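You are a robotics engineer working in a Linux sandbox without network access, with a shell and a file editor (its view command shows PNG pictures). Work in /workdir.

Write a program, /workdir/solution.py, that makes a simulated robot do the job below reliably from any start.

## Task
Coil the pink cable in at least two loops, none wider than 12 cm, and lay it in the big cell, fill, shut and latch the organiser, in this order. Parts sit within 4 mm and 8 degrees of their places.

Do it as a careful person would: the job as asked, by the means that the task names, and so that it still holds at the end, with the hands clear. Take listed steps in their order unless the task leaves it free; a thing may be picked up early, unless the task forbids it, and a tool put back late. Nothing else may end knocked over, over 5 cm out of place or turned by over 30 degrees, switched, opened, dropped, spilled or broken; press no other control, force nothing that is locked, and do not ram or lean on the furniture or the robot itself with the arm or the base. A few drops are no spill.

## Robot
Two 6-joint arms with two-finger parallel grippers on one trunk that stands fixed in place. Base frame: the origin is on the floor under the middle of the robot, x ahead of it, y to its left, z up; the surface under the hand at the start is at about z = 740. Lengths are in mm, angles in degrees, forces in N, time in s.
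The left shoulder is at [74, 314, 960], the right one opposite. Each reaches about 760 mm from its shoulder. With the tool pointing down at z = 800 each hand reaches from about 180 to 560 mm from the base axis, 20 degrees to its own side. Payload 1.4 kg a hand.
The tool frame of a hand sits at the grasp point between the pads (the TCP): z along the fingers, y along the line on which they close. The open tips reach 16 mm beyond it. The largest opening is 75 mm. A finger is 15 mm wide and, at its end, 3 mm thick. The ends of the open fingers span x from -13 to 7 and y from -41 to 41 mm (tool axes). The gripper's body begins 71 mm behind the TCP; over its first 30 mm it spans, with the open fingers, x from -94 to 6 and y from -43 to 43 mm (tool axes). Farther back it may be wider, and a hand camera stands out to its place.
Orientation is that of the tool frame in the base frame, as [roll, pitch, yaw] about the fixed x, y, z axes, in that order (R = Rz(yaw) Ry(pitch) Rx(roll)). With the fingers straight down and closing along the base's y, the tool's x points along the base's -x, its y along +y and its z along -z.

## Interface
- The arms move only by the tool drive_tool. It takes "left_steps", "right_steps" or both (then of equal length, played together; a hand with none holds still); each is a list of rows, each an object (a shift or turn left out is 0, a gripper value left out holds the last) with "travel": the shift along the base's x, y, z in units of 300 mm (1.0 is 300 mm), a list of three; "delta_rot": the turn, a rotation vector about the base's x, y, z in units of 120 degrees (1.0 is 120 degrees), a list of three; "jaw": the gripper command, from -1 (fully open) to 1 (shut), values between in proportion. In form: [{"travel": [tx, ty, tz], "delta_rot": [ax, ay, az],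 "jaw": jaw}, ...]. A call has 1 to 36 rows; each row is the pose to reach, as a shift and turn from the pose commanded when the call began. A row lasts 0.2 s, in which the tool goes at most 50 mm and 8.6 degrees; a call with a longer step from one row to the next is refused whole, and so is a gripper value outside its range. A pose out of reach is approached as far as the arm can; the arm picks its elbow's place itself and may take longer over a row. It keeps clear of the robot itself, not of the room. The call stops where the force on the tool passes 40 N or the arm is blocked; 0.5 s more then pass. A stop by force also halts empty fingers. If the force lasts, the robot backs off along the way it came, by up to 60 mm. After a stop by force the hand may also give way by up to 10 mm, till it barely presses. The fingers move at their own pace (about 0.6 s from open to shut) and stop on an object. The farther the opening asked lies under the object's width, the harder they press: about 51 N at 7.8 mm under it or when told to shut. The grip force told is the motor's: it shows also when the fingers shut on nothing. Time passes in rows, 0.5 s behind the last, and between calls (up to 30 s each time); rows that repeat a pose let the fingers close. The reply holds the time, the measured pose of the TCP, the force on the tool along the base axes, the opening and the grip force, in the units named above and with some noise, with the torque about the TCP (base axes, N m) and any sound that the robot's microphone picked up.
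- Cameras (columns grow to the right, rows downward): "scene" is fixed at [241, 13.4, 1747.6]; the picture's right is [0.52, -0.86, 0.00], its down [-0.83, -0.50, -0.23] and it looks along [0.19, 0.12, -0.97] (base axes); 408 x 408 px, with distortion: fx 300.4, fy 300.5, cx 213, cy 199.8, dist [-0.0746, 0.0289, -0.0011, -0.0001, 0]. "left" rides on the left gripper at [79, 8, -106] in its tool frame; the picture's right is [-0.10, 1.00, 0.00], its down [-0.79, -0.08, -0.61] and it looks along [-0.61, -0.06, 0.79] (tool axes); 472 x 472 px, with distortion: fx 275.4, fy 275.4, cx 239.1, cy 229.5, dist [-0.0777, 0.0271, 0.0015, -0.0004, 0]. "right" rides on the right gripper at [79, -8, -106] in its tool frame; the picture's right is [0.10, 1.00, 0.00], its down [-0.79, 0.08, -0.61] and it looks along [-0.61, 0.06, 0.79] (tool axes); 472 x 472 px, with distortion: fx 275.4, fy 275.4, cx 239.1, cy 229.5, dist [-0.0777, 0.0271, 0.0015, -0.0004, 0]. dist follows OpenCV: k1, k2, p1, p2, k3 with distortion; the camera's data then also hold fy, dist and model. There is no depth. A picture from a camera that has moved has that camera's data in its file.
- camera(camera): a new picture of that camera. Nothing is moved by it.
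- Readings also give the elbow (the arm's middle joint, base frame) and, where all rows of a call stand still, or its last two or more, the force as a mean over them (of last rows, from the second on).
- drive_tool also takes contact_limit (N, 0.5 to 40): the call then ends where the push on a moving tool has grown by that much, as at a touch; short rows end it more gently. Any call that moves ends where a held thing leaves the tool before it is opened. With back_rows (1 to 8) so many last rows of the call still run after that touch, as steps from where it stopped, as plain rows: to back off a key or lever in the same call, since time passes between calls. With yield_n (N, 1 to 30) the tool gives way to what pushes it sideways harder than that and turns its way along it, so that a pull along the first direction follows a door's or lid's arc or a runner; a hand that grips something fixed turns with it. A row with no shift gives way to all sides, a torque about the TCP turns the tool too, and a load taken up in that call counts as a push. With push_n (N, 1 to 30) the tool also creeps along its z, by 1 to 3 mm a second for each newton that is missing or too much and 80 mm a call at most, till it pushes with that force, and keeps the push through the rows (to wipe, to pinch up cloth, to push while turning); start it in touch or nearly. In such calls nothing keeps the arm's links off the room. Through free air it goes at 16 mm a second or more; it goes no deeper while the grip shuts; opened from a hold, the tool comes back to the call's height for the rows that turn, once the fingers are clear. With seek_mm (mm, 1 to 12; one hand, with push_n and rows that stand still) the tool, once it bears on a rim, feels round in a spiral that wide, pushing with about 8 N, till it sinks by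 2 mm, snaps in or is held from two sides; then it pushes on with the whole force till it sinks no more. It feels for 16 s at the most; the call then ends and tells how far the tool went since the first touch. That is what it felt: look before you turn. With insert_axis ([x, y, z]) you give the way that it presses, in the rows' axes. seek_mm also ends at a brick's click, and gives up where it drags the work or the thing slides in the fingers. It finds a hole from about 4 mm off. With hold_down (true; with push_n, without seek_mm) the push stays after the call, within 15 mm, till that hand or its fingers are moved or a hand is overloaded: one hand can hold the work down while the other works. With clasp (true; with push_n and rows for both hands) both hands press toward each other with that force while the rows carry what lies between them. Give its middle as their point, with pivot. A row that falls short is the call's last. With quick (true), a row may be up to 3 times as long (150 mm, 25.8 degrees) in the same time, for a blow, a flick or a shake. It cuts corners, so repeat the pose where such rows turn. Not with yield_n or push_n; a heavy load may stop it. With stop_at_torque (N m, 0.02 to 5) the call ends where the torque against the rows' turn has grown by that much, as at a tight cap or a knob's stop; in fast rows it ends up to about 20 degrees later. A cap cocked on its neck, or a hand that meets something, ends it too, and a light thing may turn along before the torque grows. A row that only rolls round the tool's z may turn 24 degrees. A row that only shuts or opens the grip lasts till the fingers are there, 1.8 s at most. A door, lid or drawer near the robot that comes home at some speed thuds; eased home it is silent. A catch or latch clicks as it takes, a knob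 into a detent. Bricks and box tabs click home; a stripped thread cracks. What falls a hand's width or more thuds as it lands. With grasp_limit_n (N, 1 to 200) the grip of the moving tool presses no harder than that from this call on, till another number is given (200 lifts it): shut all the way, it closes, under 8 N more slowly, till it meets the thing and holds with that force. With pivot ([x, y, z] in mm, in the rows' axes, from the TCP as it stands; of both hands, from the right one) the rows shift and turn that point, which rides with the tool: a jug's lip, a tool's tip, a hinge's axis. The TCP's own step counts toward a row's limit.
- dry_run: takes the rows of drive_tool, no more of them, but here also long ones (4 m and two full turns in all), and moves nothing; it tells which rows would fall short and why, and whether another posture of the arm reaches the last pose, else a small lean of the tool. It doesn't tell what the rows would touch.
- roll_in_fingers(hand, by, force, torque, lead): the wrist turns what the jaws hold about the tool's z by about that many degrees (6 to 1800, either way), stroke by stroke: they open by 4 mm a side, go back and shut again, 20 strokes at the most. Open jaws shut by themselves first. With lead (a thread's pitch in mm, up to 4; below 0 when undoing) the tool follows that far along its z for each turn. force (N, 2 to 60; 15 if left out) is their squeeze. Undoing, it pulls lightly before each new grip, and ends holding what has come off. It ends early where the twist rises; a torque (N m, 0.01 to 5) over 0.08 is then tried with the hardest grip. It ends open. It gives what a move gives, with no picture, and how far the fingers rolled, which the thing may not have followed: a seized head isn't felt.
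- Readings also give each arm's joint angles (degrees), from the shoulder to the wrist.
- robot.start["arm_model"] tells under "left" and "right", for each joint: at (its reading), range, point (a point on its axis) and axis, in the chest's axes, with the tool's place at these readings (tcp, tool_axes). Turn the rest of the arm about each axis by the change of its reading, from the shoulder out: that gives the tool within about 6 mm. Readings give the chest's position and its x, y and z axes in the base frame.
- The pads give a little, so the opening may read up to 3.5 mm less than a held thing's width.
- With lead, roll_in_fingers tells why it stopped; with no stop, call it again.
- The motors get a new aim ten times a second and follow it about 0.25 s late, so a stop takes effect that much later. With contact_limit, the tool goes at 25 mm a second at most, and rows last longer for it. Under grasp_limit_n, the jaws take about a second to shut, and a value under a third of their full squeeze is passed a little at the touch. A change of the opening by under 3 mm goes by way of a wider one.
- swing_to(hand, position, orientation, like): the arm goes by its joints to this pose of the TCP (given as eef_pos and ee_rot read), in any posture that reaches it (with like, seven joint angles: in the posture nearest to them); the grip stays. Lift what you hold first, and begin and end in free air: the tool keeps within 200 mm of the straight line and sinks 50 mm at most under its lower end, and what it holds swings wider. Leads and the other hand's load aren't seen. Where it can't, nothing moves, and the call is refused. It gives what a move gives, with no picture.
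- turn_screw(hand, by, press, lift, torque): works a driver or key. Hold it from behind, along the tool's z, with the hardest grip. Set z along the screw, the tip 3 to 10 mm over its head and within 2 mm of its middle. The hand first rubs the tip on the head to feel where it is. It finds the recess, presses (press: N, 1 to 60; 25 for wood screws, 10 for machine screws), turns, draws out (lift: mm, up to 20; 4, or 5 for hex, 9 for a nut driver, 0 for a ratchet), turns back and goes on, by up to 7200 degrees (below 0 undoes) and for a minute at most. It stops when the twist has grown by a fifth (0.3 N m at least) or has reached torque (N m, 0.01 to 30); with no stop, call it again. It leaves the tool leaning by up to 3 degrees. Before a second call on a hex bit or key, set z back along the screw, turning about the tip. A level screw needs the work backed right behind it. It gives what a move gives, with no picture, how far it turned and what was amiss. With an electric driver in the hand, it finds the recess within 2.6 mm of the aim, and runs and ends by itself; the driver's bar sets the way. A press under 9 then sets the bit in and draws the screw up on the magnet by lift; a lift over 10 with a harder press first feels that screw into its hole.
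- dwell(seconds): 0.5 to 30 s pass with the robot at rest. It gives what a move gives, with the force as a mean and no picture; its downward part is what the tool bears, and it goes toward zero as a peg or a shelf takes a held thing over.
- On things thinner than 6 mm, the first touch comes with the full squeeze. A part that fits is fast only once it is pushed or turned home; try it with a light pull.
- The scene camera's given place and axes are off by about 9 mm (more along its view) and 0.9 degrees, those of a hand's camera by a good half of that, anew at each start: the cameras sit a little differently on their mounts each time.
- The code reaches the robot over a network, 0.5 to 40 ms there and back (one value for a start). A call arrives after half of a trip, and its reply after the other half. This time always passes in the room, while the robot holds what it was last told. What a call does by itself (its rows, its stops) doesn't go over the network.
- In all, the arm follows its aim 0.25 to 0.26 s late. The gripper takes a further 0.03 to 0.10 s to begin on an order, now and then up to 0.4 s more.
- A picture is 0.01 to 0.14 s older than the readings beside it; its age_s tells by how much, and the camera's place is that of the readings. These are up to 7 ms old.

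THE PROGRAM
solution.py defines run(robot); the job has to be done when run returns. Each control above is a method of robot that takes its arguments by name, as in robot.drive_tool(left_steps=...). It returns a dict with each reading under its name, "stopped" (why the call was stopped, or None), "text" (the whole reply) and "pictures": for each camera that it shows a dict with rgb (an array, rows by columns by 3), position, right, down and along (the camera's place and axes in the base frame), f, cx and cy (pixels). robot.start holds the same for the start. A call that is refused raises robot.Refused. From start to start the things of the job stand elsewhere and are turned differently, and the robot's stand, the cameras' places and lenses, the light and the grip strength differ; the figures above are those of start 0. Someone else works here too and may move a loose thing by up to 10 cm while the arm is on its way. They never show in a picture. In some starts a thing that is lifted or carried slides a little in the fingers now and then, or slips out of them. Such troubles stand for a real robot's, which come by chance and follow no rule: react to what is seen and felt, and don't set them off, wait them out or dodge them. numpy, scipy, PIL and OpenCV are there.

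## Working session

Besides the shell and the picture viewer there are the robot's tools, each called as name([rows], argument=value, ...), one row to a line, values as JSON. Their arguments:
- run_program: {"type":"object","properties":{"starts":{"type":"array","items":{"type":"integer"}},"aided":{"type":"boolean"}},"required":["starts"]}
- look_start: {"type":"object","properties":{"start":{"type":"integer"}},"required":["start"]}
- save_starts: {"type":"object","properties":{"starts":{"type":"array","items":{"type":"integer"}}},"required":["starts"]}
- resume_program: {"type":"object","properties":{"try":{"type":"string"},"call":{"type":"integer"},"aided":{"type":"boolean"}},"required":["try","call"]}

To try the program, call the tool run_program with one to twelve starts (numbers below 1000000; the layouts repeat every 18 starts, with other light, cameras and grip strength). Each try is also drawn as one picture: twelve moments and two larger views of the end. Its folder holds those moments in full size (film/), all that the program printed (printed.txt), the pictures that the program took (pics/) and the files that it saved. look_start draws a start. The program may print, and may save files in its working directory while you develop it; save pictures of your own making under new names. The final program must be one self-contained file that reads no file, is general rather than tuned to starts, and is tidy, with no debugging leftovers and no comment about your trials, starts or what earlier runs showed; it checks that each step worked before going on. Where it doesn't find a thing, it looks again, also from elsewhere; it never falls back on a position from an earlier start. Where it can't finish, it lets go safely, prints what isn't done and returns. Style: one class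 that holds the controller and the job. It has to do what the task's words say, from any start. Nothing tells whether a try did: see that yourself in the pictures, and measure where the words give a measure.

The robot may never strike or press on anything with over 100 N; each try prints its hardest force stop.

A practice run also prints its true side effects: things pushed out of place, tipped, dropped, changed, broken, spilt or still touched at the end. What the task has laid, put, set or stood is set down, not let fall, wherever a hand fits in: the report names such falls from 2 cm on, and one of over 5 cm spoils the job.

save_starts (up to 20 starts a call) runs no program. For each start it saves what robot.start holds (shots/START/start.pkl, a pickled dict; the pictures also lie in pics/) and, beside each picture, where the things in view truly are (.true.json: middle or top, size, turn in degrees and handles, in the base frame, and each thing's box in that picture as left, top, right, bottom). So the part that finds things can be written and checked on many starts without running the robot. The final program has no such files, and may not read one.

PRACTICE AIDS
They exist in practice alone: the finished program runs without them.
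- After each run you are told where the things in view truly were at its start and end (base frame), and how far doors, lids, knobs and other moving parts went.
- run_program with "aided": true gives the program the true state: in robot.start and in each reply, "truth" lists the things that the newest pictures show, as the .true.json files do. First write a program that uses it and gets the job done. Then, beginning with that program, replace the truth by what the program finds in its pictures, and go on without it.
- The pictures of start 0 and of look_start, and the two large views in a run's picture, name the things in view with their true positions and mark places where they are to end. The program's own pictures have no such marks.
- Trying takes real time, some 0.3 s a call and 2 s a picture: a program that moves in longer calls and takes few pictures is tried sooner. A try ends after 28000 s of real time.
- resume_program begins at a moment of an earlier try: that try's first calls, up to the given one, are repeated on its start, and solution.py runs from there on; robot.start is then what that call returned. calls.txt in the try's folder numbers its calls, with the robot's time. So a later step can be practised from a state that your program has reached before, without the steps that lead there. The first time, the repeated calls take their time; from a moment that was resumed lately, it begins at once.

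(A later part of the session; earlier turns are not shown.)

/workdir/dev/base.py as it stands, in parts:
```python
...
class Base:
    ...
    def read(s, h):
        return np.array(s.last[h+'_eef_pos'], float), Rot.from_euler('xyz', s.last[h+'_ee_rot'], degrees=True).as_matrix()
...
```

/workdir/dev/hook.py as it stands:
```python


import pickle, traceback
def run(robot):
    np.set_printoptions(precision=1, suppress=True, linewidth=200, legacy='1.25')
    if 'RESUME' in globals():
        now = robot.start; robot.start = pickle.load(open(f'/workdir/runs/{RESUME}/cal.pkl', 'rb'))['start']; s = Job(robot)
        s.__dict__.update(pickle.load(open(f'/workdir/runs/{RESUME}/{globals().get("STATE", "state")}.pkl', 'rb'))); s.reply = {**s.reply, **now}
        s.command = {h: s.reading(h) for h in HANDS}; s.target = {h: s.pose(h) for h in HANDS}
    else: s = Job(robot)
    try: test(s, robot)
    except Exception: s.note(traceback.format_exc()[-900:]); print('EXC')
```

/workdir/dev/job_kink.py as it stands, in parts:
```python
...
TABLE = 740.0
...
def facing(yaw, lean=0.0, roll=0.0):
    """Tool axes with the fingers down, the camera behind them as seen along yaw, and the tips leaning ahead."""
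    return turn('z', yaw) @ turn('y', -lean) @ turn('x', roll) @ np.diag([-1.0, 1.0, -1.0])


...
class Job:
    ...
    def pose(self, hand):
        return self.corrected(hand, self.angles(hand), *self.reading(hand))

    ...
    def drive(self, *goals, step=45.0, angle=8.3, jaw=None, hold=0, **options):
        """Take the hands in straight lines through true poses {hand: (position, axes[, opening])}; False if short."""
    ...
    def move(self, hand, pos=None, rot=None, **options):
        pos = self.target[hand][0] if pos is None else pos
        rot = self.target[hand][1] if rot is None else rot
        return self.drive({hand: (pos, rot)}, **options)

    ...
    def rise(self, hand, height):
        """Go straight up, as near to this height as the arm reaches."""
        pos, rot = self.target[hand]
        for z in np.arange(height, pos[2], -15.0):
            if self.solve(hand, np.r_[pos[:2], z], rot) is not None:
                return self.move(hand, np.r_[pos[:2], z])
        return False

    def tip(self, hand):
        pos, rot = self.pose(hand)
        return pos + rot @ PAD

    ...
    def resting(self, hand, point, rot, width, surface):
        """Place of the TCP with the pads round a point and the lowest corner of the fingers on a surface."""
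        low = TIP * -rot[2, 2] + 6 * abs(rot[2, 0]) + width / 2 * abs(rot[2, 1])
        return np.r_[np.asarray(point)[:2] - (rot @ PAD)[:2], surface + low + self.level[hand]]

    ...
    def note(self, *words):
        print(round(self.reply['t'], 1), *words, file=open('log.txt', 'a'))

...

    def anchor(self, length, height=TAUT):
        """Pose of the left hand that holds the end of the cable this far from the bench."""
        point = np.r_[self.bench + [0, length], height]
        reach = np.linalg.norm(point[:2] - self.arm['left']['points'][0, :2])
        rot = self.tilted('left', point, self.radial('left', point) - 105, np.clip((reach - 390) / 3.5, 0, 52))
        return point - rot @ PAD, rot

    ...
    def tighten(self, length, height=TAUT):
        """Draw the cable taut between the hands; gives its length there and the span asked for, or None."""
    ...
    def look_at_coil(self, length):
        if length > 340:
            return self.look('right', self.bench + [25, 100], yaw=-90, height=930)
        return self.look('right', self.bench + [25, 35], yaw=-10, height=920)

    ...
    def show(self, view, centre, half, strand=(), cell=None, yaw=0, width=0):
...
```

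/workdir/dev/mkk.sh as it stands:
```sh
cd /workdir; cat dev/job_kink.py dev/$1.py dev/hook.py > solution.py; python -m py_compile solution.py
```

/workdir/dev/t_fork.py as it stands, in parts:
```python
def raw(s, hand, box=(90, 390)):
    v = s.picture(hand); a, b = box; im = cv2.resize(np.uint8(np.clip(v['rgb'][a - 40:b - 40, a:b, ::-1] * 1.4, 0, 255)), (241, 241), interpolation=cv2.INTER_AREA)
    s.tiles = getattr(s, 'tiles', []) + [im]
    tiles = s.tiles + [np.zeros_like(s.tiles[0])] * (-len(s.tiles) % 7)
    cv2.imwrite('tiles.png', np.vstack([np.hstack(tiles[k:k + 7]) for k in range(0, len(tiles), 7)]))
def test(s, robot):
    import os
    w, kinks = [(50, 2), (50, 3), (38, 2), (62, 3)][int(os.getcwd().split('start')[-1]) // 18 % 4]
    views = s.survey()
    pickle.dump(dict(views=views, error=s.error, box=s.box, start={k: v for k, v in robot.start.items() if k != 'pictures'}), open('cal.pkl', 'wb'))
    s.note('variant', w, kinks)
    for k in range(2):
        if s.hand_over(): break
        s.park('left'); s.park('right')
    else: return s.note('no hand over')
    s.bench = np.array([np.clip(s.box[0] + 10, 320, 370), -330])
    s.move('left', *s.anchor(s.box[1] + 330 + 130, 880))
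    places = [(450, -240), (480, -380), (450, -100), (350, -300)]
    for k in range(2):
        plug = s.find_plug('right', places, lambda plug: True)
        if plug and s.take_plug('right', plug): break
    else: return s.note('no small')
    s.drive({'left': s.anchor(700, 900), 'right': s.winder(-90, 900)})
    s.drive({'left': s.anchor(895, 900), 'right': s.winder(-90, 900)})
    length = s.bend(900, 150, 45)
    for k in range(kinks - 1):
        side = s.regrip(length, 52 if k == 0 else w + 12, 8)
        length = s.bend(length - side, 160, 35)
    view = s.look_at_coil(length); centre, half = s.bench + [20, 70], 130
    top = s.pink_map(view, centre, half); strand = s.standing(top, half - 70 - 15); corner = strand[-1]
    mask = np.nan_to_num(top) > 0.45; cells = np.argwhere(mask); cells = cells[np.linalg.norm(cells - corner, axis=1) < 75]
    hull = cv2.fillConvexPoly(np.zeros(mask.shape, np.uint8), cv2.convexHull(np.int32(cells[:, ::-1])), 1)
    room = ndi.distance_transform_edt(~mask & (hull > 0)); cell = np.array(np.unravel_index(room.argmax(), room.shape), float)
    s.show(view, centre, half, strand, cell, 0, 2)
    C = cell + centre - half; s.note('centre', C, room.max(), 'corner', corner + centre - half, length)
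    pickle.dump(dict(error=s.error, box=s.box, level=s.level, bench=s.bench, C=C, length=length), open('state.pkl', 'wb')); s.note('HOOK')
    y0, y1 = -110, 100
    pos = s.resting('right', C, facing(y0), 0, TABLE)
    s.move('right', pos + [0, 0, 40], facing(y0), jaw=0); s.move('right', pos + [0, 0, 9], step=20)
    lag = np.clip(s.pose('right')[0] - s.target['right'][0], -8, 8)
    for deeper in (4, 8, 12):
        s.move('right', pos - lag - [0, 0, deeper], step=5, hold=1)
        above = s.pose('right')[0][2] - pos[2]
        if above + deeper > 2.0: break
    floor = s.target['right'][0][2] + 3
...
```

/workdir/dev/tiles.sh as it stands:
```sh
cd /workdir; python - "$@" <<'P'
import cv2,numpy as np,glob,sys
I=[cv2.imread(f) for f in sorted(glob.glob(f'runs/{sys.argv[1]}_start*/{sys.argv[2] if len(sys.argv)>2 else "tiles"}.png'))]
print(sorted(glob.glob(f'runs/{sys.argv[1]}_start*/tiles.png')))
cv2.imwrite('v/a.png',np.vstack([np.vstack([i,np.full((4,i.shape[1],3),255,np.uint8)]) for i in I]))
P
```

run_program(starts=[13,31,49,67], aided=true)

```text
start 13: the program ran to its end; ended at 0 s after 0 calls; force stops 0; side effects: none; picture: runs/038_start13/film.png
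truly, at the start (base frame, mm): pink cable middle [277.0, -136.0, 742.0]; big cell top [363.0, 90.0, 742.0], turned -100.0 degrees; guest cable organiser middle [366.0, 123.0, 753.0], turned -100.0 degrees; strapped white cable middle [410.0, 183.0, 752.0], turned -100.0 degrees; strapped white cable middle [439.0, 411.0, 750.0], turned 117.0 degrees; small pink plug middle [364.0, -117.0, 743.0], turned -127.0 degrees; wide pink plug middle [401.0, -70.0, 744.0], turned -127.0 degrees; organiser lid middle [497.0, 101.0, 751.0], turned to 188.4 degrees (shut 0.0, open 200.0)
truly, at the end (base frame, mm): pink cable middle [277.0, -136.0, 742.0]; big cell top [363.0, 90.0, 742.0], turned -100.0 degrees; guest cable organiser middle [366.0, 123.0, 753.0], turned -100.0 degrees; strapped white cable middle [410.0, 183.0, 752.0], turned -100.0 degrees; strapped white cable middle [439.0, 411.0, 750.0], turned 117.0 degrees; small pink plug middle [364.0, -117.0, 743.0], turned -127.0 degrees; wide pink plug middle [401.0, -70.0, 744.0], turned -127.0 degrees; organiser lid middle [497.0, 101.0, 751.0], turned to 188.4 degrees (shut 0.0, open 200.0)
truly, parts that move: organiser lid turns from 0 (shut) to 200 (open) degrees: 188.4 at the start, 188.4 to 188.4 on the way, 188.4 at the end
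EXC

start 31: the program ran to its end; ended at 0 s after 0 calls; force stops 0; side effects: none; picture: runs/038_start31/film.png
truly, at the start (base frame, mm): pink cable middle [277.0, -136.0, 742.0]; big cell top [363.0, 90.0, 742.0], turned -100.0 degrees; guest cable organiser middle [366.0, 123.0, 753.0], turned -100.0 degrees; strapped white cable middle [410.0, 183.0, 752.0], turned -100.0 degrees; strapped white cable middle [439.0, 411.0, 750.0], turned 117.0 degrees; small pink plug middle [364.0, -117.0, 743.0], turned -127.0 degrees; wide pink plug middle [401.0, -70.0, 744.0], turned -127.0 degrees; organiser lid middle [497.0, 101.0, 751.0], turned to 188.4 degrees (shut 0.0, open 200.0); leaflet middle [719.0, 193.0, 873.0], turned -75.0 degrees
truly, at the end (base frame, mm): pink cable middle [277.0, -136.0, 742.0]; big cell top [363.0, 90.0, 742.0], turned -100.0 degrees; guest cable organiser middle [366.0, 123.0, 753.0], turned -100.0 degrees; strapped white cable middle [410.0, 183.0, 752.0], turned -100.0 degrees; strapped white cable middle [439.0, 411.0, 750.0], turned 117.0 degrees; small pink plug middle [364.0, -117.0, 743.0], turned -127.0 degrees; wide pink plug middle [401.0, -70.0, 744.0], turned -127.0 degrees; organiser lid middle [497.0, 101.0, 751.0], turned to 188.4 degrees (shut 0.0, open 200.0); leaflet middle [719.0, 193.0, 873.0], turned -75.0 degrees
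truly, parts that move: organiser lid turns from 0 (shut) to 200 (open) degrees: 188.4 at the start, 188.4 to 188.4 on the way, 188.4 at the end
EXC

start 49: the program ran to its end; ended at 0 s after 0 calls; force stops 0; side effects: none; picture: runs/038_start49/film.png
truly, at the start (base frame, mm): pink cable middle [277.0, -136.0, 742.0]; big cell top [363.0, 90.0, 742.0], turned -100.0 degrees; guest cable organiser middle [366.0, 123.0, 753.0], turned -100.0 degrees; strapped white cable middle [410.0, 183.0, 752.0], turned -100.0 degrees; strapped white cable middle [439.0, 411.0, 750.0], turned 117.0 degrees; small pink plug middle [364.0, -117.0, 743.0], turned -127.0 degrees; wide pink plug middle [401.0, -70.0, 744.0], turned -127.0 degrees; organiser lid middle [497.0, 101.0, 751.0], turned to 188.4 degrees (shut 0.0, open 200.0)
truly, at the end (base frame, mm): pink cable middle [277.0, -136.0, 742.0]; big cell top [363.0, 90.0, 742.0], turned -100.0 degrees; guest cable organiser middle [366.0, 123.0, 753.0], turned -100.0 degrees; strapped white cable middle [410.0, 183.0, 752.0], turned -100.0 degrees; strapped white cable middle [439.0, 411.0, 750.0], turned 117.0 degrees; small pink plug middle [364.0, -117.0, 743.0], turned -127.0 degrees; wide pink plug middle [401.0, -70.0, 744.0], turned -127.0 degrees; organiser lid middle [497.0, 101.0, 751.0], turned to 188.4 degrees (shut 0.0, open 200.0)
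truly, parts that move: organiser lid turns from 0 (shut) to 200 (open) degrees: 188.4 at the start, 188.4 to 188.4 on the way, 188.4 at the end
EXC

start 67: the program ran to its end; ended at 0 s after 0 calls; force stops 0; side effects: none; picture: runs/038_start67/film.png
truly, at the start (base frame, mm): pink cable middle [277.0, -136.0, 742.0]; big cell top [362.0, 90.0, 742.0], turned -100.0 degrees; guest cable organiser middle [366.0, 123.0, 753.0], turned -100.0 degrees; strapped white cable middle [410.0, 183.0, 752.0], turned -100.0 degrees; strapped white cable middle [439.0, 412.0, 750.0], turned 117.0 degrees; small pink plug middle [364.0, -117.0, 743.0], turned -127.0 degrees; wide pink plug middle [401.0, -70.0, 744.0], turned -127.0 degrees; organiser lid middle [497.0, 101.0, 751.0], turned to 188.4 degrees (shut 0.0, open 200.0)
truly, at the end (base frame, mm): pink cable middle [277.0, -136.0, 742.0]; big cell top [362.0, 90.0, 742.0], turned -100.0 degrees; guest cable organiser middle [366.0, 123.0, 753.0], turned -100.0 degrees; strapped white cable middle [410.0, 183.0, 752.0], turned -100.0 degrees; strapped white cable middle [439.0, 412.0, 750.0], turned 117.0 degrees; small pink plug middle [364.0, -117.0, 743.0], turned -127.0 degrees; wide pink plug middle [401.0, -70.0, 744.0], turned -127.0 degrees; organiser lid middle [497.0, 101.0, 751.0], turned to 188.4 degrees (shut 0.0, open 200.0)
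truly, parts that move: organiser lid turns from 0 (shut) to 200 (open) degrees: 188.4 at the start, 188.4 to 188.4 on the way, 188.4 at the end
EXC
```

```bash
cd /workdir; for d in runs/038_start*; do echo $d; grep -v -e box -e pinch -e plug -e taut -e turned -e held $d/log.txt | cut -c1-130; done; sh dev/tiles.sh 038
```

```text
runs/038_start13
0.0 Traceback (most recent call last):
  File "solution.py", line 802, in run
    try: test(s, robot)
         ~~~~^^^^^^^^^^
  File "solution.py", line 729, in test
    views = s.survey()
  File "solution.py", line 476, in survey
    self.park(hand)
    ~~~~~~~~~^^^^^^
  File "solution.py", line 236, in park
    self.move(hand, [280, 440 * SIDE[hand], 950], facing(10 * SIDE[hand]))
    ~~~~~~~~~^^^^^^^^^^^^^^^^^^^^^^^^^^^^^^^^^^^^^^^^^^^^^^^^^^^^^^^^^^^^^
  File "solution.py", line 225, in move
    return self.drive({hand: (pos, rot)}, **options)
           ~~~~~~~~~~^^^^^^^^^^^^^^^^^^^^^^^^^^^^^^^
  File "solution.py", line 196, in drive
    paths = {hand: self.path(hand, last[hand], np.array(aim[0], float), aim[1], step, angle)
                   ~~~~~~~~~^^^^^^^^^^^^^^^^^^^^^^^^^^^^^^^^^^^^^^^^^^^^^^^^^^^^^^^^^^^^^^^^
TypeError: Job.path() takes 4 positional arguments but 7 were given

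runs/038_start31
0.0 Traceback (most recent call last):
  File "solution.py", line 802, in run
    try: test(s, robot)
         ~~~~^^^^^^^^^^
  File "solution.py", line 729, in test
    views = s.survey()
  File "solution.py", line 476, in survey
    self.park(hand)
    ~~~~~~~~~^^^^^^
  File "solution.py", line 236, in park
    self.move(hand, [280, 440 * SIDE[hand], 950], facing(10 * SIDE[hand]))
    ~~~~~~~~~^^^^^^^^^^^^^^^^^^^^^^^^^^^^^^^^^^^^^^^^^^^^^^^^^^^^^^^^^^^^^
  File "solution.py", line 225, in move
    return self.drive({hand: (pos, rot)}, **options)
           ~~~~~~~~~~^^^^^^^^^^^^^^^^^^^^^^^^^^^^^^^
  File "solution.py", line 196, in drive
    paths = {hand: self.path(hand, last[hand], np.array(aim[0], float), aim[1], step, angle)
                   ~~~~~~~~~^^^^^^^^^^^^^^^^^^^^^^^^^^^^^^^^^^^^^^^^^^^^^^^^^^^^^^^^^^^^^^^^
TypeError: Job.path() takes 4 positional arguments but 7 were given

runs/038_start49
0.0 Traceback (most recent call last):
  File "solution.py", line 802, in run
    try: test(s, robot)
         ~~~~^^^^^^^^^^
  File "solution.py", line 729, in test
    views = s.survey()
  File "solution.py", line 476, in survey
    self.park(hand)
    ~~~~~~~~~^^^^^^
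  File "solution.py", line 236, in park
    self.move(hand, [280, 440 * SIDE[hand], 950], facing(10 * SIDE[hand]))
    ~~~~~~~~~^^^^^^^^^^^^^^^^^^^^^^^^^^^^^^^^^^^^^^^^^^^^^^^^^^^^^^^^^^^^^
  File "solution.py", line 225, in move
    return self.drive({hand: (pos, rot)}, **options)
           ~~~~~~~~~~^^^^^^^^^^^^^^^^^^^^^^^^^^^^^^^
  File "solution.py", line 196, in drive
    paths = {hand: self.path(hand, last[hand], np.array(aim[0], float), aim[1], step, angle)
                   ~~~~~~~~~^^^^^^^^^^^^^^^^^^^^^^^^^^^^^^^^^^^^^^^^^^^^^^^^^^^^^^^^^^^^^^^^
TypeError: Job.path() takes 4 positional arguments but 7 were given

runs/038_start67
0.0 Traceback (most recent call last):
  File "solution.py", line 802, in run
    try: test(s, robot)
         ~~~~^^^^^^^^^^
  File "solution.py", line 729, in test
    views = s.survey()
  File "solution.py", line 476, in survey
    self.park(hand)
    ~~~~~~~~~^^^^^^
  File "solution.py", line 236, in park
    self.move(hand, [280, 440 * SIDE[hand], 950], facing(10 * SIDE[hand]))
    ~~~~~~~~~^^^^^^^^^^^^^^^^^^^^^^^^^^^^^^^^^^^^^^^^^^^^^^^^^^^^^^^^^^^^^
  File "solution.py", line 225, in move
    return self.drive({hand: (pos, rot)}, **options)
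           ~~~~~~~~~~^^^^^^^^^^^^^^^^^^^^^^^^^^^^^^^
  File "solution.py", line 196, in drive
    paths = {hand: self.path(hand, last[hand], np.array(aim[0], float), aim[1], step, angle)
                   ~~~~~~~~~^^^^^^^^^^^^^^^^^^^^^^^^^^^^^^^^^^^^^^^^^^^^^^^^^^^^^^^^^^^^^^^^
TypeError: Job.path() takes 4 positional arguments but 7 were given

[]Traceback (most recent call last):
  File "<stdin>", line 4, in <module>
    return _nx.concatenate(arrs, 0, dtype=dtype, casting=casting)
           ~~~~~~~~~~~~~~~^^^^^^^^^^^^^^^^^^^^^^^^^^^^^^^^^^^^^^^
ValueError: need at least one array to concatenate
```

View /workdir/v/a.png

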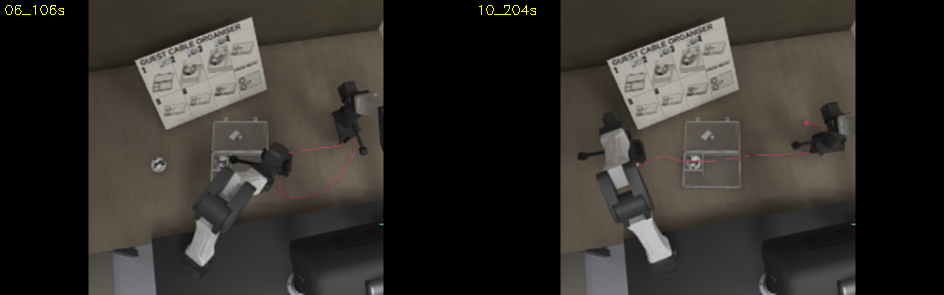

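```bash
cd /workdir; python - <<'P'
a=open('/workdir/dev/job.py').read(); k=open('/workdir/dev/job_kink.py').read()
open('/workdir/dev/job_kink.py','w').write(a[:a.index('    def anchor(')]+k[k.index('    def anchor('):])
P
sh dev/mkk.sh t_fork; python -m pyflakes solution.py 2>/dev/null | head
```

```text
(no output)
```

run_program(starts=[13,31,49,67], aided=true)

```text
start 13: the program ran to its end; ended at 133 s after 101 calls; force stops 0; side effects: guest lead a is still touched; picture: runs/039_start13/film.png
truly, at the start (base frame, mm): pink cable middle [277.0, -136.0, 742.0]; big cell top [363.0, 90.0, 742.0], turned -100.0 degrees; guest cable organiser middle [366.0, 123.0, 753.0], turned -100.0 degrees; strapped white cable middle [410.0, 183.0, 752.0], turned -100.0 degrees; strapped white cable middle [439.0, 411.0, 750.0], turned 117.0 degrees; small pink plug middle [364.0, -117.0, 743.0], turned -127.0 degrees; wide pink plug middle [401.0, -70.0, 744.0], turned -127.0 degrees; organiser lid middle [497.0, 101.0, 751.0], turned to 188.4 degrees (shut 0.0, open 200.0)
truly, at the end (base frame, mm): pink cable middle [367.0, 22.0, 762.0]; big cell top [382.0, 116.0, 742.0], turned -102.0 degrees; guest cable organiser middle [387.0, 149.0, 753.0], turned -102.0 degrees; strapped white cable middle [437.0, 210.0, 752.0], turned -103.0 degrees; wide pink plug middle [369.0, 457.0, 801.0], turned 10.0 degrees; small pink plug middle [427.0, -253.0, 746.0], turned 109.0 degrees; organiser lid middle [516.0, 121.0, 751.0], turned to 188.4 degrees (shut 0.0, open 200.0); right organiser latch middle [576.0, 51.0, 743.0], turned to 88.0 degrees (shut 0.0, open 110.0); leaflet middle [720.0, 193.0, 873.0], turned -76.0 degrees
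truly, parts that move: organiser lid turns from 0 (shut) to 200 (open) degrees: 188.4 at the start, 188.4 to 188.4 on the way, 188.4 at the end; right organiser latch turns from 0 (shut) to 110 (open) degrees: 88 at the start, 88 to 88 on the way, 88 at the end; left organiser latch turns from 0 (shut) to 110 (open) degrees: 88 at the start, 88 to 88 on the way, 88 at the end

start 31: the program ran to its end; ended at 187 s after 133 calls; force stops 0; side effects: guest lead a is still touched; picture: runs/039_start31/film.png
truly, at the start (base frame, mm): pink cable middle [277.0, -136.0, 742.0]; big cell top [363.0, 90.0, 742.0], turned -100.0 degrees; guest cable organiser middle [366.0, 123.0, 753.0], turned -100.0 degrees; strapped white cable middle [410.0, 183.0, 752.0], turned -100.0 degrees; strapped white cable middle [439.0, 411.0, 750.0], turned 117.0 degrees; small pink plug middle [364.0, -117.0, 743.0], turned -127.0 degrees; wide pink plug middle [401.0, -70.0, 744.0], turned -127.0 degrees; organiser lid middle [497.0, 101.0, 751.0], turned to 188.4 degrees (shut 0.0, open 200.0); leaflet middle [719.0, 193.0, 873.0], turned -75.0 degrees
truly, at the end (base frame, mm): pink cable middle [386.0, -143.0, 754.0]; big cell top [403.0, 102.0, 742.0], turned -95.0 degrees; guest cable organiser middle [404.0, 135.0, 753.0], turned -95.0 degrees; strapped white cable middle [446.0, 203.0, 752.0], turned -97.0 degrees; strapped white cable middle [439.0, 411.0, 750.0], turned 117.0 degrees; wide pink plug middle [379.0, 211.0, 783.0], turned -34.0 degrees; small pink plug middle [455.0, -325.0, 748.0], turned -95.0 degrees; organiser lid middle [536.0, 123.0, 751.0], turned to 188.4 degrees (shut 0.0, open 200.0); right organiser latch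 middle [603.0, 60.0, 743.0], turned to 88.1 degrees (shut 0.0, open 110.0); leaflet middle [719.0, 193.0, 873.0], turned -76.0 degrees
truly, parts that move: organiser lid turns from 0 (shut) to 200 (open) degrees: 188.4 at the start, 188.4 to 188.4 on the way, 188.4 at the end; left organiser latch turns from 0 (shut) to 110 (open) degrees: 88 at the start, 88 to 88 on the way, 88 at the end; right organiser latch turns from 0 (shut) to 110 (open) degrees: 88 at the start, 88 to 88.1 on the way, 88.1 at the end

start 49: the program ran to its end; ended at 165 s after 125 calls; force stops 0; side effects: guest lead a is still touched; picture: runs/039_start49/film.png
truly, at the start (base frame, mm): pink cable middle [277.0, -136.0, 742.0]; big cell top [363.0, 90.0, 742.0], turned -100.0 degrees; guest cable organiser middle [366.0, 123.0, 753.0], turned -100.0 degrees; strapped white cable middle [410.0, 183.0, 752.0], turned -100.0 degrees; strapped white cable middle [439.0, 411.0, 750.0], turned 117.0 degrees; small pink plug middle [364.0, -117.0, 743.0], turned -127.0 degrees; wide pink plug middle [401.0, -70.0, 744.0], turned -127.0 degrees; organiser lid middle [497.0, 101.0, 751.0], turned to 188.4 degrees (shut 0.0, open 200.0)
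truly, at the end (base frame, mm): pink cable middle [357.0, -41.0, 759.0]; big cell top [385.0, 114.0, 742.0], turned -102.0 degrees; guest cable organiser middle [390.0, 147.0, 753.0], turned -102.0 degrees; strapped white cable middle [439.0, 207.0, 752.0], turned -102.0 degrees; strapped white cable middle [439.0, 411.0, 750.0], turned 117.0 degrees; wide pink plug middle [372.0, 361.0, 796.0], turned -7.0 degrees; small pink plug middle [374.0, -283.0, 751.0], turned -26.0 degrees; organiser lid middle [520.0, 120.0, 751.0], turned to 188.4 degrees (shut 0.0, open 200.0); leaflet middle [720.0, 193.0, 873.0], turned -76.0 degrees
truly, parts that move: organiser lid turns from 0 (shut) to 200 (open) degrees: 188.4 at the start, 188.4 to 188.4 on the way, 188.4 at the end; right organiser latch turns from 0 (shut) to 110 (open) degrees: 88 at the start, 88 to 88.1 on the way, 88.1 at the end; left organiser latch turns from 0 (shut) to 110 (open) degrees: 88 at the start, 88 to 88.1 on the way, 88.1 at the end

start 67: the program ran to its end; ended at 156 s after 116 calls; force stops 0; side effects: guest lead a is still touched; picture: runs/039_start67/film.png
truly, at the start (base frame, mm): pink cable middle [277.0, -136.0, 742.0]; big cell top [362.0, 90.0, 742.0], turned -100.0 degrees; guest cable organiser middle [366.0, 123.0, 753.0], turned -100.0 degrees; strapped white cable middle [410.0, 183.0, 752.0], turned -100.0 degrees; strapped white cable middle [439.0, 412.0, 750.0], turned 117.0 degrees; small pink plug middle [364.0, -117.0, 743.0], turned -127.0 degrees; wide pink plug middle [401.0, -70.0, 744.0], turned -127.0 degrees; organiser lid middle [497.0, 101.0, 751.0], turned to 188.4 degrees (shut 0.0, open 200.0)
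truly, at the end (base frame, mm): pink cable middle [351.0, -94.0, 751.0]; big cell top [383.0, 118.0, 742.0], turned -104.0 degrees; guest cable organiser middle [390.0, 151.0, 753.0], turned -104.0 degrees; strapped white cable middle [442.0, 209.0, 752.0], turned -107.0 degrees; strapped white cable middle [439.0, 412.0, 750.0], turned 117.0 degrees; wide pink plug middle [376.0, 283.0, 791.0], turned -20.0 degrees; small pink plug middle [430.0, -302.0, 745.0], turned 15.0 degrees; organiser lid middle [518.0, 118.0, 751.0], turned to 188.4 degrees (shut 0.0, open 200.0); right organiser latch middle [575.0, 45.0, 743.0], turned to 88.1 degrees (shut 0.0, open 110.0); leaflet middle [720.0, 193.0, 873.0], turned -76.0 degrees
truly, parts that move: organiser lid turns from 0 (shut) to 200 (open) degrees: 188.4 at the start, 188.4 to 188.4 on the way, 188.4 at the end; right organiser latch turns from 0 (shut) to 110 (open) degrees: 88 at the start, 88 to 88.1 on the way, 88.1 at the end; left organiser latch turns from 0 (shut) to 110 (open) degrees: 88 at the start, 88 to 88 on the way, 88 at the end
```

```bash
cd /workdir; for d in runs/039_start*; do echo $d; grep -v -e box -e pinch -e plug -e taut -e turned -e held $d/log.txt | cut -c1-130 | tail -18; done; sh dev/tiles.sh 039
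```

```text
runs/039_start13
36.9 variant 50 2
114.9 centre [ 371.1 -280. ] 17.0 corner [ 335.9 -311. ] 835.4704955571018
114.9 HOOK
126.4 stroke 0 True 743 [-25, -22, -18, -12, -5] [-1.1, -4.2, -0.1] 50 [-19.3 -22.9   8.3]
runs/039_start31
38.0 variant 50 3
132.6 centre [ 371.8 -268. ] 15.811388300841896 corner [ 377.8 -301.1] 761.5204342537572
132.6 HOOK
142.7 stroke 0 True 612 [-2, 8, 17] [1.2, -7.0, -0.5] 50 [-14.   -9.5   6.1]
156.2 stroke 1 True 523 [21] [0.6, -0.2, 0.0] 50 [25.9 16.4  9.6]
168.2 stroke 2 True 479 [-15, -5, 2, 12] [0.3, -5.8, -0.4] 50 [ -9.9 -11.6   7.5]
181.0 stroke 3 True 482 [-24, -22, -23, -22, -22] [0.9, -0.7, -1.1] 49 [-16.3 -21.6   9.1]
runs/039_start49
33.7 variant 38 2
113.5 centre [ 364.1 -276. ] 16.0 corner [ 350.6 -323.3] 836.8174642938975
113.5 HOOK
123.6 stroke 0 True 705 [-1, 9, 19] [-2.6, -9.1, -0.4] 37 [-11.9 -12.6   6.7]
134.7 stroke 1 True 672 [-10, -3, 4, 13] [-1.1, -6.3, -0.8] 38 [ -4.3 -12.5   6. ]
146.9 stroke 2 True 651 [-14, -8, -3, 7, 14] [-0.7, -6.8, -0.4] 37 [ -7.4 -13.7   6.4]
158.8 stroke 3 True 640 [-15, -12, -12, -6, 3] [-0.6, -3.8, -1.0] 38 [ -6.4 -14.1   6.2]
runs/039_start67
33.4 variant 62 3
127.7 centre [ 364.1 -294. ] 15.0 corner [ 354.2 -322.7] 746.4005180528846
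127.7 HOOK
136.1 stroke 0 True 589 [14] [0.7, -0.3, -0.4] 62 [22.3 13.3  9.5]
149.1 stroke 1 True 578 [-24, -21, -22, -22, -21] [1.2, -0.6, 0.3] 62 [-17.2 -20.9   9. ]
['runs/039_start13/tiles.png', 'runs/039_start31/tiles.png', 'runs/039_start49/tiles.png', 'runs/039_start67/tiles.png']
```

View /workdir/v/a.png

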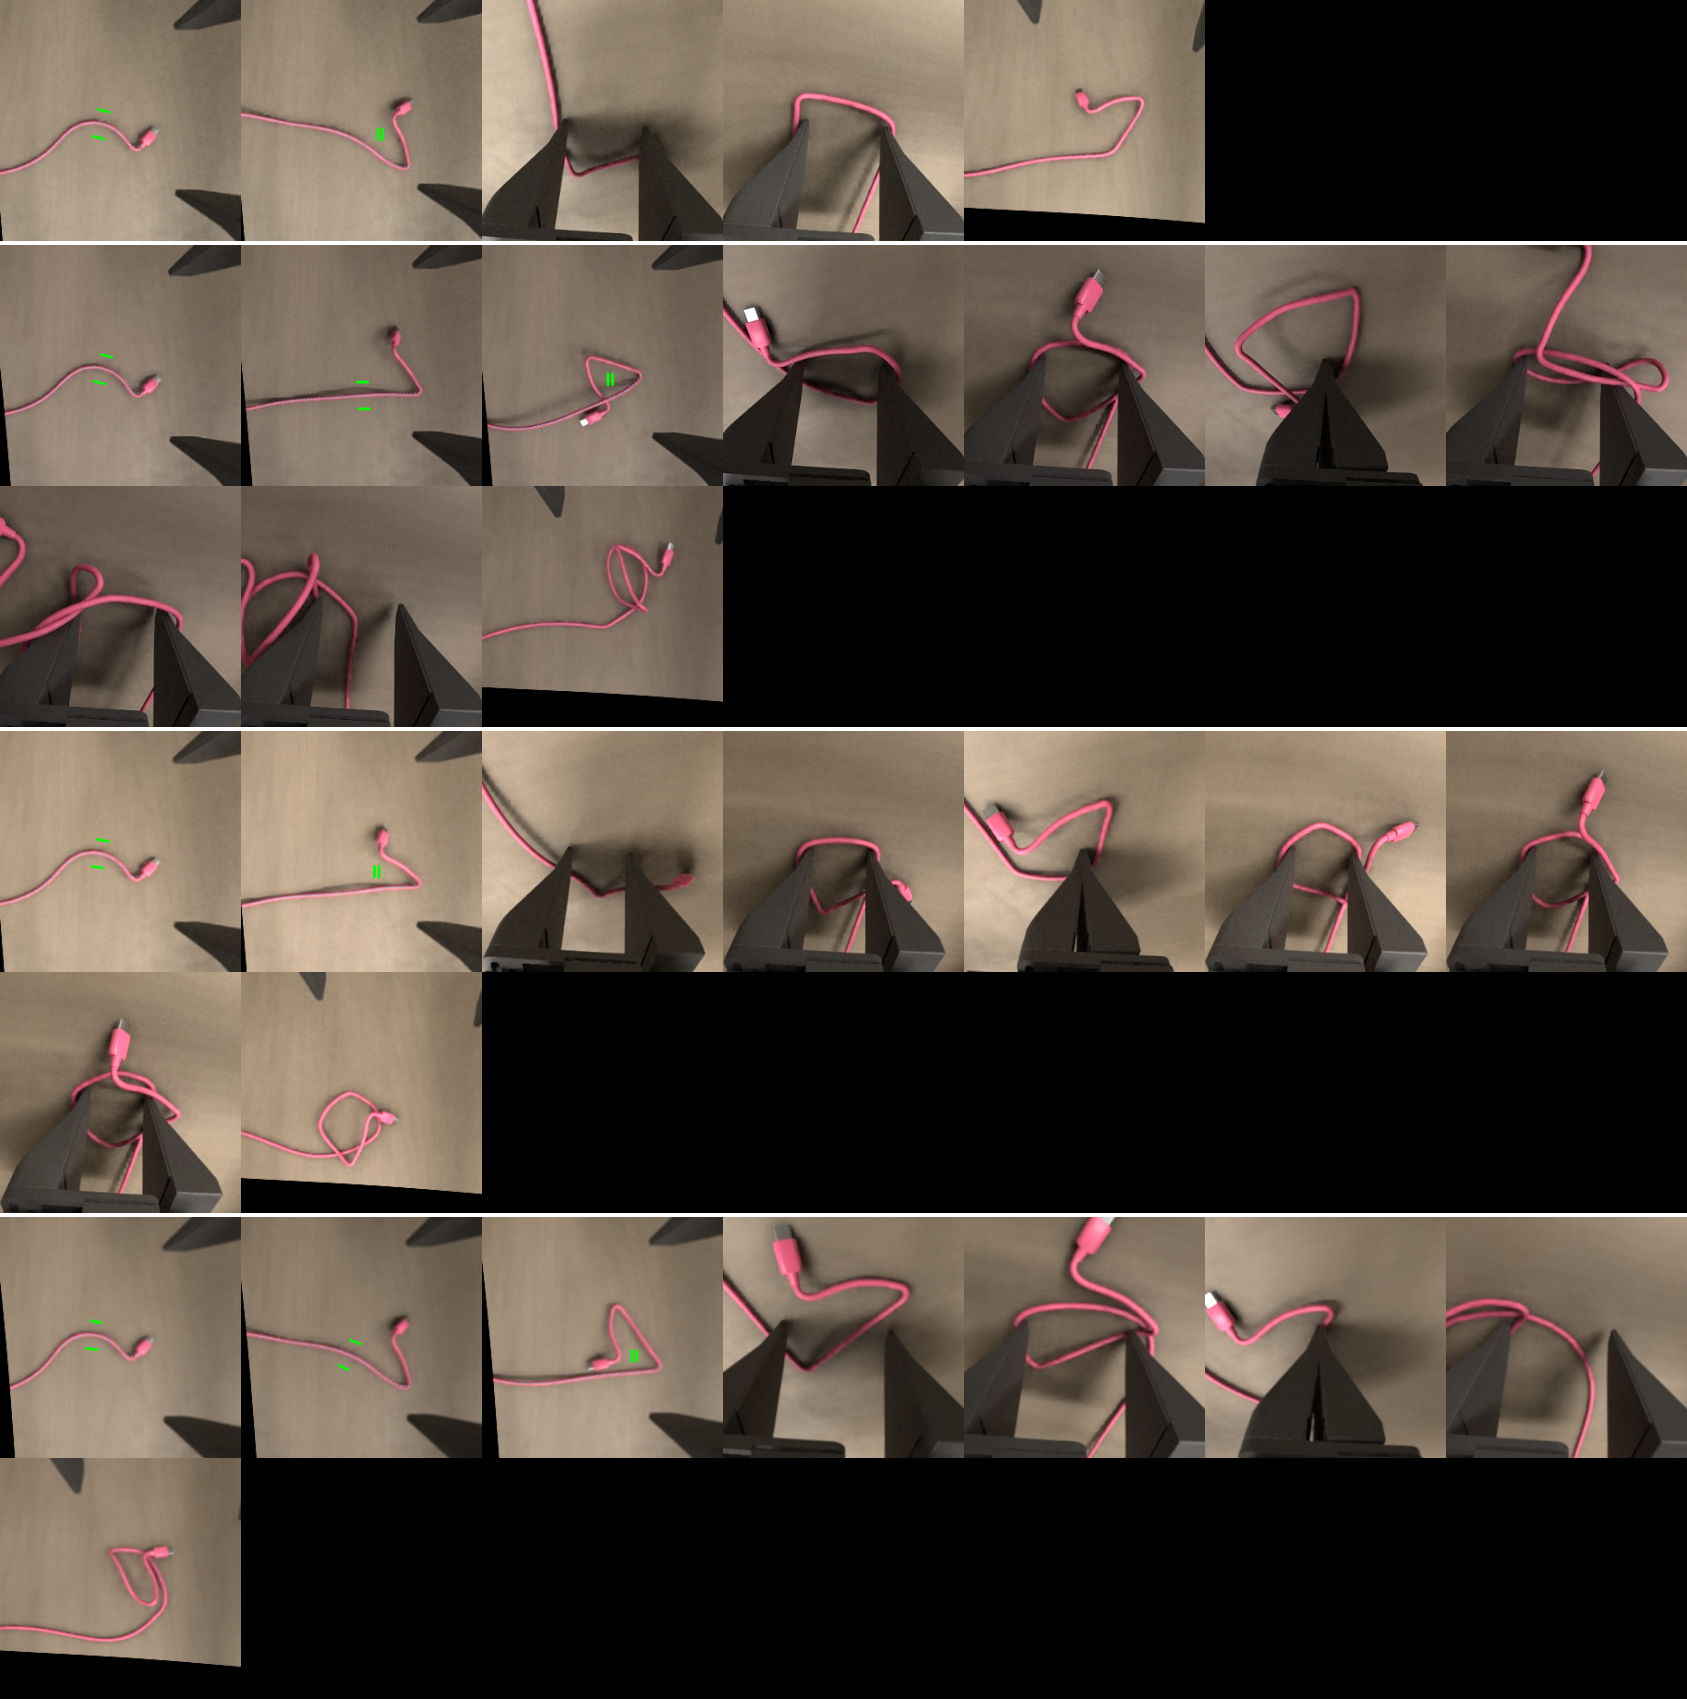

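```bash
cd /workdir
python - <<'P'
t=open('dev/t_fork.py').read()
t=t.replace("w, kinks = [(50, 2), (50, 3), (38, 2), (62, 3)][int(os.getcwd().split('start')[-1]) // 18 % 4]",
"kinks = 2; w, B, y0, y1 = [(50, (370, -320), -116, 107), (50, (290, -450), -146, 36), (60, (370, -320), -116, 64), (38, (290, -450), -146, 46), (64, (290, -450), -146, 36), (50, (330, -170), -85, 138)][int(os.getcwd().split('start')[-1]) // 18 % 6]")
t=t.replace("s.note('variant', w, kinks)","s.note('variant', w, B, y0, y1)")
t=t.replace("52 if k == 0 else","60 if k == 0 else")
i=t.index("    y0, y1 = -110, 100")
t=t[:i]+'''    pos = s.resting('right', C, facing(-100), 0, TABLE)
    s.move('right', pos + [0, 0, 40], facing(-100), jaw=0); s.move('right', pos + [0, 0, 9], step=20)
    lag = np.clip(s.pose('right')[0] - s.target['right'][0], -8, 8)
    for deeper in (4, 8, 12):
        s.move('right', pos - lag - [0, 0, deeper], step=5, hold=1)
        above = s.pose('right')[0][2] - pos[2]
        if above + deeper > 2.0: break
    floor = s.pose('right')[0][2] + 0.5
    s.note('floor', floor, above, deeper, lag)
    def both(span, yaw, jaw):
        s.bench = np.array([0.5 * C[0] + 175, C[1]])
        return {'left': s.anchor(span, 748 + 0.07 * span + max(0, 0.1 * (350 - span))), 'right': (np.r_[C, floor], facing(yaw), jaw)}
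    def now(): return s.tip('left')[1] - s.tip('right')[1]
    span = now(); s.drive(both(span, -100, 0)); C = np.array(B, float)
    s.drive(both(span - 5, y0, 0), step=20)
    for n in range(13):
        s.drive(both(span, y0, w), hold=2)
        if n < 3: raw(s, 'right')
        goals = []
        for yaw in np.linspace(y0, y1, 12)[1:]:
            span -= np.radians((y1 - y0) / 11) * ((w / 2 + 5) * abs(np.sin(np.radians(yaw - 9))) + 8 * abs(np.cos(np.radians(yaw - 9)))) * 0.85
            goals.append(both(span, yaw, w))
        ok = s.drive(*goals, quick=True, angle=24)
        lags = [round(span - now())]
        for k in range(7):
            if lags[-1] > 7: break
            span += 14; s.drive(both(span, y1, w))
            lags.append(round(span - now()))
        span = now()
        s.note('stroke', n, round(span), lags, round(s.reply['left_ft_force'][1]), s.pose('right')[0] - s.target['right'][0])
        raw(s, 'right')
        span -= 5
        s.drive(both(span, y1, w), both(span, y1, 0), hold=2)
        if span < 260 or lags[-1] < 0: break
        s.drive(both(span, y0, 0), quick=True, angle=24)
    s.rise('right', 800); s.bench = C - [20, 30]
    s.show(s.look_at_coil(200), C, 130)
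'''
open('dev/t_fork.py','w').write(t)
P
sh dev/mkk.sh t_fork
```

```text
(no output)
```

run_program(starts=[13,31,49,67,85,103], aided=true)

```text
start 13: the program ran to its end; ended at 311 s after 247 calls; force stops 0; side effects: guest lead a is still touched; picture: runs/040_start13/film.png
truly, at the start (base frame, mm): pink cable middle [277.0, -136.0, 742.0]; big cell top [363.0, 90.0, 742.0], turned -100.0 degrees; guest cable organiser middle [366.0, 123.0, 753.0], turned -100.0 degrees; strapped white cable middle [410.0, 183.0, 752.0], turned -100.0 degrees; strapped white cable middle [439.0, 411.0, 750.0], turned 117.0 degrees; small pink plug middle [364.0, -117.0, 743.0], turned -127.0 degrees; wide pink plug middle [401.0, -70.0, 744.0], turned -127.0 degrees; organiser lid middle [497.0, 101.0, 751.0], turned to 188.4 degrees (shut 0.0, open 200.0)
truly, at the end (base frame, mm): pink cable middle [359.0, -22.0, 765.0]; big cell top [386.0, 112.0, 742.0], turned -102.0 degrees; guest cable organiser middle [391.0, 145.0, 753.0], turned -102.0 degrees; strapped white cable middle [440.0, 207.0, 752.0], turned -107.0 degrees; wide pink plug middle [368.0, 412.0, 804.0], turned 3.0 degrees; small pink plug middle [438.0, -341.0, 746.0], turned -9.0 degrees; organiser lid middle [520.0, 118.0, 751.0], turned to 188.4 degrees (shut 0.0, open 200.0); leaflet middle [720.0, 193.0, 873.0], turned -76.0 degrees
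truly, parts that move: organiser lid turns from 0 (shut) to 200 (open) degrees: 188.4 at the start, 188.4 to 188.4 on the way, 188.4 at the end; right organiser latch turns from 0 (shut) to 110 (open) degrees: 88 at the start, 88 to 88 on the way, 88 at the end; left organiser latch turns from 0 (shut) to 110 (open) degrees: 88 at the start, 88 to 88 on the way, 88 at the end

start 31: the program ran to its end; ended at 204 s after 159 calls; force stops 0; side effects: guest lead a is still touched; picture: runs/040_start31/film.png
truly, at the start (base frame, mm): pink cable middle [277.0, -136.0, 742.0]; big cell top [363.0, 90.0, 742.0], turned -100.0 degrees; guest cable organiser middle [366.0, 123.0, 753.0], turned -100.0 degrees; strapped white cable middle [410.0, 183.0, 752.0], turned -100.0 degrees; strapped white cable middle [439.0, 411.0, 750.0], turned 117.0 degrees; small pink plug middle [364.0, -117.0, 743.0], turned -127.0 degrees; wide pink plug middle [401.0, -70.0, 744.0], turned -127.0 degrees; organiser lid middle [497.0, 101.0, 751.0], turned to 188.4 degrees (shut 0.0, open 200.0); leaflet middle [719.0, 193.0, 873.0], turned -75.0 degrees
truly, at the end (base frame, mm): pink cable middle [303.0, -80.0, 755.0]; big cell top [383.0, 115.0, 742.0], turned -102.0 degrees; guest cable organiser middle [388.0, 148.0, 753.0], turned -102.0 degrees; strapped white cable middle [438.0, 209.0, 752.0], turned -103.0 degrees; strapped white cable middle [439.0, 411.0, 750.0], turned 117.0 degrees; wide pink plug middle [330.0, 325.0, 805.0], turned -13.0 degrees; small pink plug middle [295.0, -250.0, 751.0], turned 72.0 degrees; organiser lid middle [518.0, 121.0, 751.0], turned to 188.4 degrees (shut 0.0, open 200.0); right organiser latch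 middle [578.0, 51.0, 743.0], turned to 88.0 degrees (shut 0.0, open 110.0); leaflet middle [720.0, 193.0, 873.0], turned -76.0 degrees
truly, parts that move: organiser lid turns from 0 (shut) to 200 (open) degrees: 188.4 at the start, 188.4 to 188.4 on the way, 188.4 at the end; right organiser latch turns from 0 (shut) to 110 (open) degrees: 88 at the start, 88 to 88 on the way, 88 at the end; left organiser latch turns from 0 (shut) to 110 (open) degrees: 88 at the start, 88 to 88 on the way, 88 at the end

start 49: the program ran to its end; ended at 307 s after 250 calls; force stops 0; side effects: guest lead a is still touched; picture: runs/040_start49/film.png
truly, at the start (base frame, mm): pink cable middle [277.0, -136.0, 742.0]; big cell top [363.0, 90.0, 742.0], turned -100.0 degrees; guest cable organiser middle [366.0, 123.0, 753.0], turned -100.0 degrees; strapped white cable middle [410.0, 183.0, 752.0], turned -100.0 degrees; strapped white cable middle [439.0, 411.0, 750.0], turned 117.0 degrees; small pink plug middle [364.0, -117.0, 743.0], turned -127.0 degrees; wide pink plug middle [401.0, -70.0, 744.0], turned -127.0 degrees; organiser lid middle [497.0, 101.0, 751.0], turned to 188.4 degrees (shut 0.0, open 200.0)
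truly, at the end (base frame, mm): pink cable middle [353.0, 214.0, 766.0]; big cell top [379.0, 120.0, 742.0], turned -102.0 degrees; guest cable organiser middle [384.0, 153.0, 753.0], turned -102.0 degrees; strapped white cable middle [433.0, 213.0, 752.0], turned -102.0 degrees; strapped white cable middle [439.0, 411.0, 750.0], turned 117.0 degrees; wide pink plug middle [362.0, 638.0, 815.0], turned 31.0 degrees; small pink plug middle [397.0, -168.0, 753.0], turned -55.0 degrees
truly, parts that move: organiser lid turns from 0 (shut) to 200 (open) degrees: 188.4 at the start, 188.4 to 188.4 on the way, 188.4 at the end; right organiser latch turns from 0 (shut) to 110 (open) degrees: 88 at the start, 88 to 88 on the way, 88 at the end; left organiser latch turns from 0 (shut) to 110 (open) degrees: 88 at the start, 88 to 88 on the way, 88 at the end

start 67: the program ran to its end; ended at 267 s after 206 calls; force stops 0; side effects: guest lead a is still touched; picture: runs/040_start67/film.png
truly, at the start (base frame, mm): pink cable middle [277.0, -136.0, 742.0]; big cell top [362.0, 90.0, 742.0], turned -100.0 degrees; guest cable organiser middle [366.0, 123.0, 753.0], turned -100.0 degrees; strapped white cable middle [410.0, 183.0, 752.0], turned -100.0 degrees; strapped white cable middle [439.0, 412.0, 750.0], turned 117.0 degrees; small pink plug middle [364.0, -117.0, 743.0], turned -127.0 degrees; wide pink plug middle [401.0, -70.0, 744.0], turned -127.0 degrees; organiser lid middle [497.0, 101.0, 751.0], turned to 188.4 degrees (shut 0.0, open 200.0)
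truly, at the end (base frame, mm): pink cable middle [274.0, -315.0, 748.0]; big cell top [384.0, 116.0, 742.0], turned -102.0 degrees; guest cable organiser middle [390.0, 149.0, 753.0], turned -102.0 degrees; strapped white cable middle [439.0, 211.0, 752.0], turned -107.0 degrees; strapped white cable middle [439.0, 412.0, 750.0], turned 117.0 degrees; wide pink plug middle [337.0, -3.0, 783.0], turned -65.0 degrees; small pink plug middle [291.0, -483.0, 750.0], turned 139.0 degrees; organiser lid middle [519.0, 121.0, 751.0], turned to 188.4 degrees (shut 0.0, open 200.0); leaflet middle [720.0, 193.0, 873.0], turned -76.0 degrees
truly, parts that move: organiser lid turns from 0 (shut) to 200 (open) degrees: 188.4 at the start, 188.4 to 188.4 on the way, 188.4 at the end; right organiser latch turns from 0 (shut) to 110 (open) degrees: 88 at the start, 88 to 88 on the way, 88 at the end; left organiser latch turns from 0 (shut) to 110 (open) degrees: 88 at the start, 88 to 88 on the way, 88 at the end

start 85: the program ran to its end; ended at 173 s after 140 calls; force stops 0; side effects: guest lead a is still touched; picture: runs/040_start85/film.png
truly, at the start (base frame, mm): pink cable middle [277.0, -136.0, 742.0]; big cell top [363.0, 90.0, 742.0], turned -100.0 degrees; guest cable organiser middle [366.0, 123.0, 753.0], turned -100.0 degrees; strapped white cable middle [410.0, 183.0, 752.0], turned -100.0 degrees; strapped white cable middle [439.0, 411.0, 750.0], turned 117.0 degrees; small pink plug middle [364.0, -117.0, 743.0], turned -127.0 degrees; wide pink plug middle [401.0, -70.0, 744.0], turned -127.0 degrees; organiser lid middle [497.0, 101.0, 751.0], turned to 188.4 degrees (shut 0.0, open 200.0)
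truly, at the end (base frame, mm): pink cable middle [294.0, -157.0, 752.0]; big cell top [386.0, 115.0, 742.0], turned -102.0 degrees; guest cable organiser middle [391.0, 148.0, 753.0], turned -102.0 degrees; strapped white cable middle [440.0, 210.0, 752.0], turned -103.0 degrees; strapped white cable middle [439.0, 411.0, 750.0], turned 117.0 degrees; wide pink plug middle [333.0, 263.0, 800.0], turned -27.0 degrees; small pink plug middle [413.0, -448.0, 754.0], turned 30.0 degrees; organiser lid middle [521.0, 121.0, 751.0], turned to 188.4 degrees (shut 0.0, open 200.0); right organiser latch middle [581.0, 52.0, 743.0], turned to 88.0 degrees (shut 0.0, open 110.0); leaflet middle [720.0, 193.0, 873.0], turned -76.0 degrees
truly, parts that move: organiser lid turns from 0 (shut) to 200 (open) degrees: 188.4 at the start, 188.4 to 188.4 on the way, 188.4 at the end; right organiser latch turns from 0 (shut) to 110 (open) degrees: 88 at the start, 88 to 88 on the way, 88 at the end; left organiser latch turns from 0 (shut) to 110 (open) degrees: 88 at the start, 88 to 88 on the way, 88 at the end

start 103: the program ran to its end; ended at 97 s after 81 calls; force stops 0; side effects: guest lead a is still touched; guest lead c is still touched; picture: runs/040_start103/film.png
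truly, at the start (base frame, mm): pink cable middle [277.0, -136.0, 742.0]; big cell top [363.0, 90.0, 742.0], turned -100.0 degrees; guest cable organiser middle [366.0, 123.0, 753.0], turned -100.0 degrees; strapped white cable middle [410.0, 183.0, 752.0], turned -100.0 degrees; strapped white cable middle [439.0, 411.0, 750.0], turned 117.0 degrees; small pink plug middle [364.0, -117.0, 743.0], turned -127.0 degrees; wide pink plug middle [401.0, -70.0, 744.0], turned -127.0 degrees; organiser lid middle [497.0, 101.0, 751.0], turned to 188.4 degrees (shut 0.0, open 200.0)
truly, at the end (base frame, mm): pink cable middle [366.0, 119.0, 768.0]; big cell top [403.0, 92.0, 742.0], turned -96.0 degrees; guest cable organiser middle [405.0, 125.0, 753.0], turned -96.0 degrees; strapped white cable middle [445.0, 188.0, 752.0], turned -96.0 degrees; strapped white cable middle [439.0, 411.0, 750.0], turned 117.0 degrees; wide pink plug middle [421.0, 560.0, 790.0], turned 20.0 degrees; small pink plug middle [371.0, -323.0, 785.0], turned 165.0 degrees; right organiser latch middle [603.0, 47.0, 743.0], turned to 88.0 degrees (shut 0.0, open 110.0)
truly, parts that move: organiser lid turns from 0 (shut) to 200 (open) degrees: 188.4 at the start, 188.4 to 188.4 on the way, 188.4 at the end; right organiser latch turns from 0 (shut) to 110 (open) degrees: 88 at the start, 88 to 88 on the way, 88 at the end; left organiser latch turns from 0 (shut) to 110 (open) degrees: 88 at the start, 88 to 88 on the way, 88 at the end
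EXC
```

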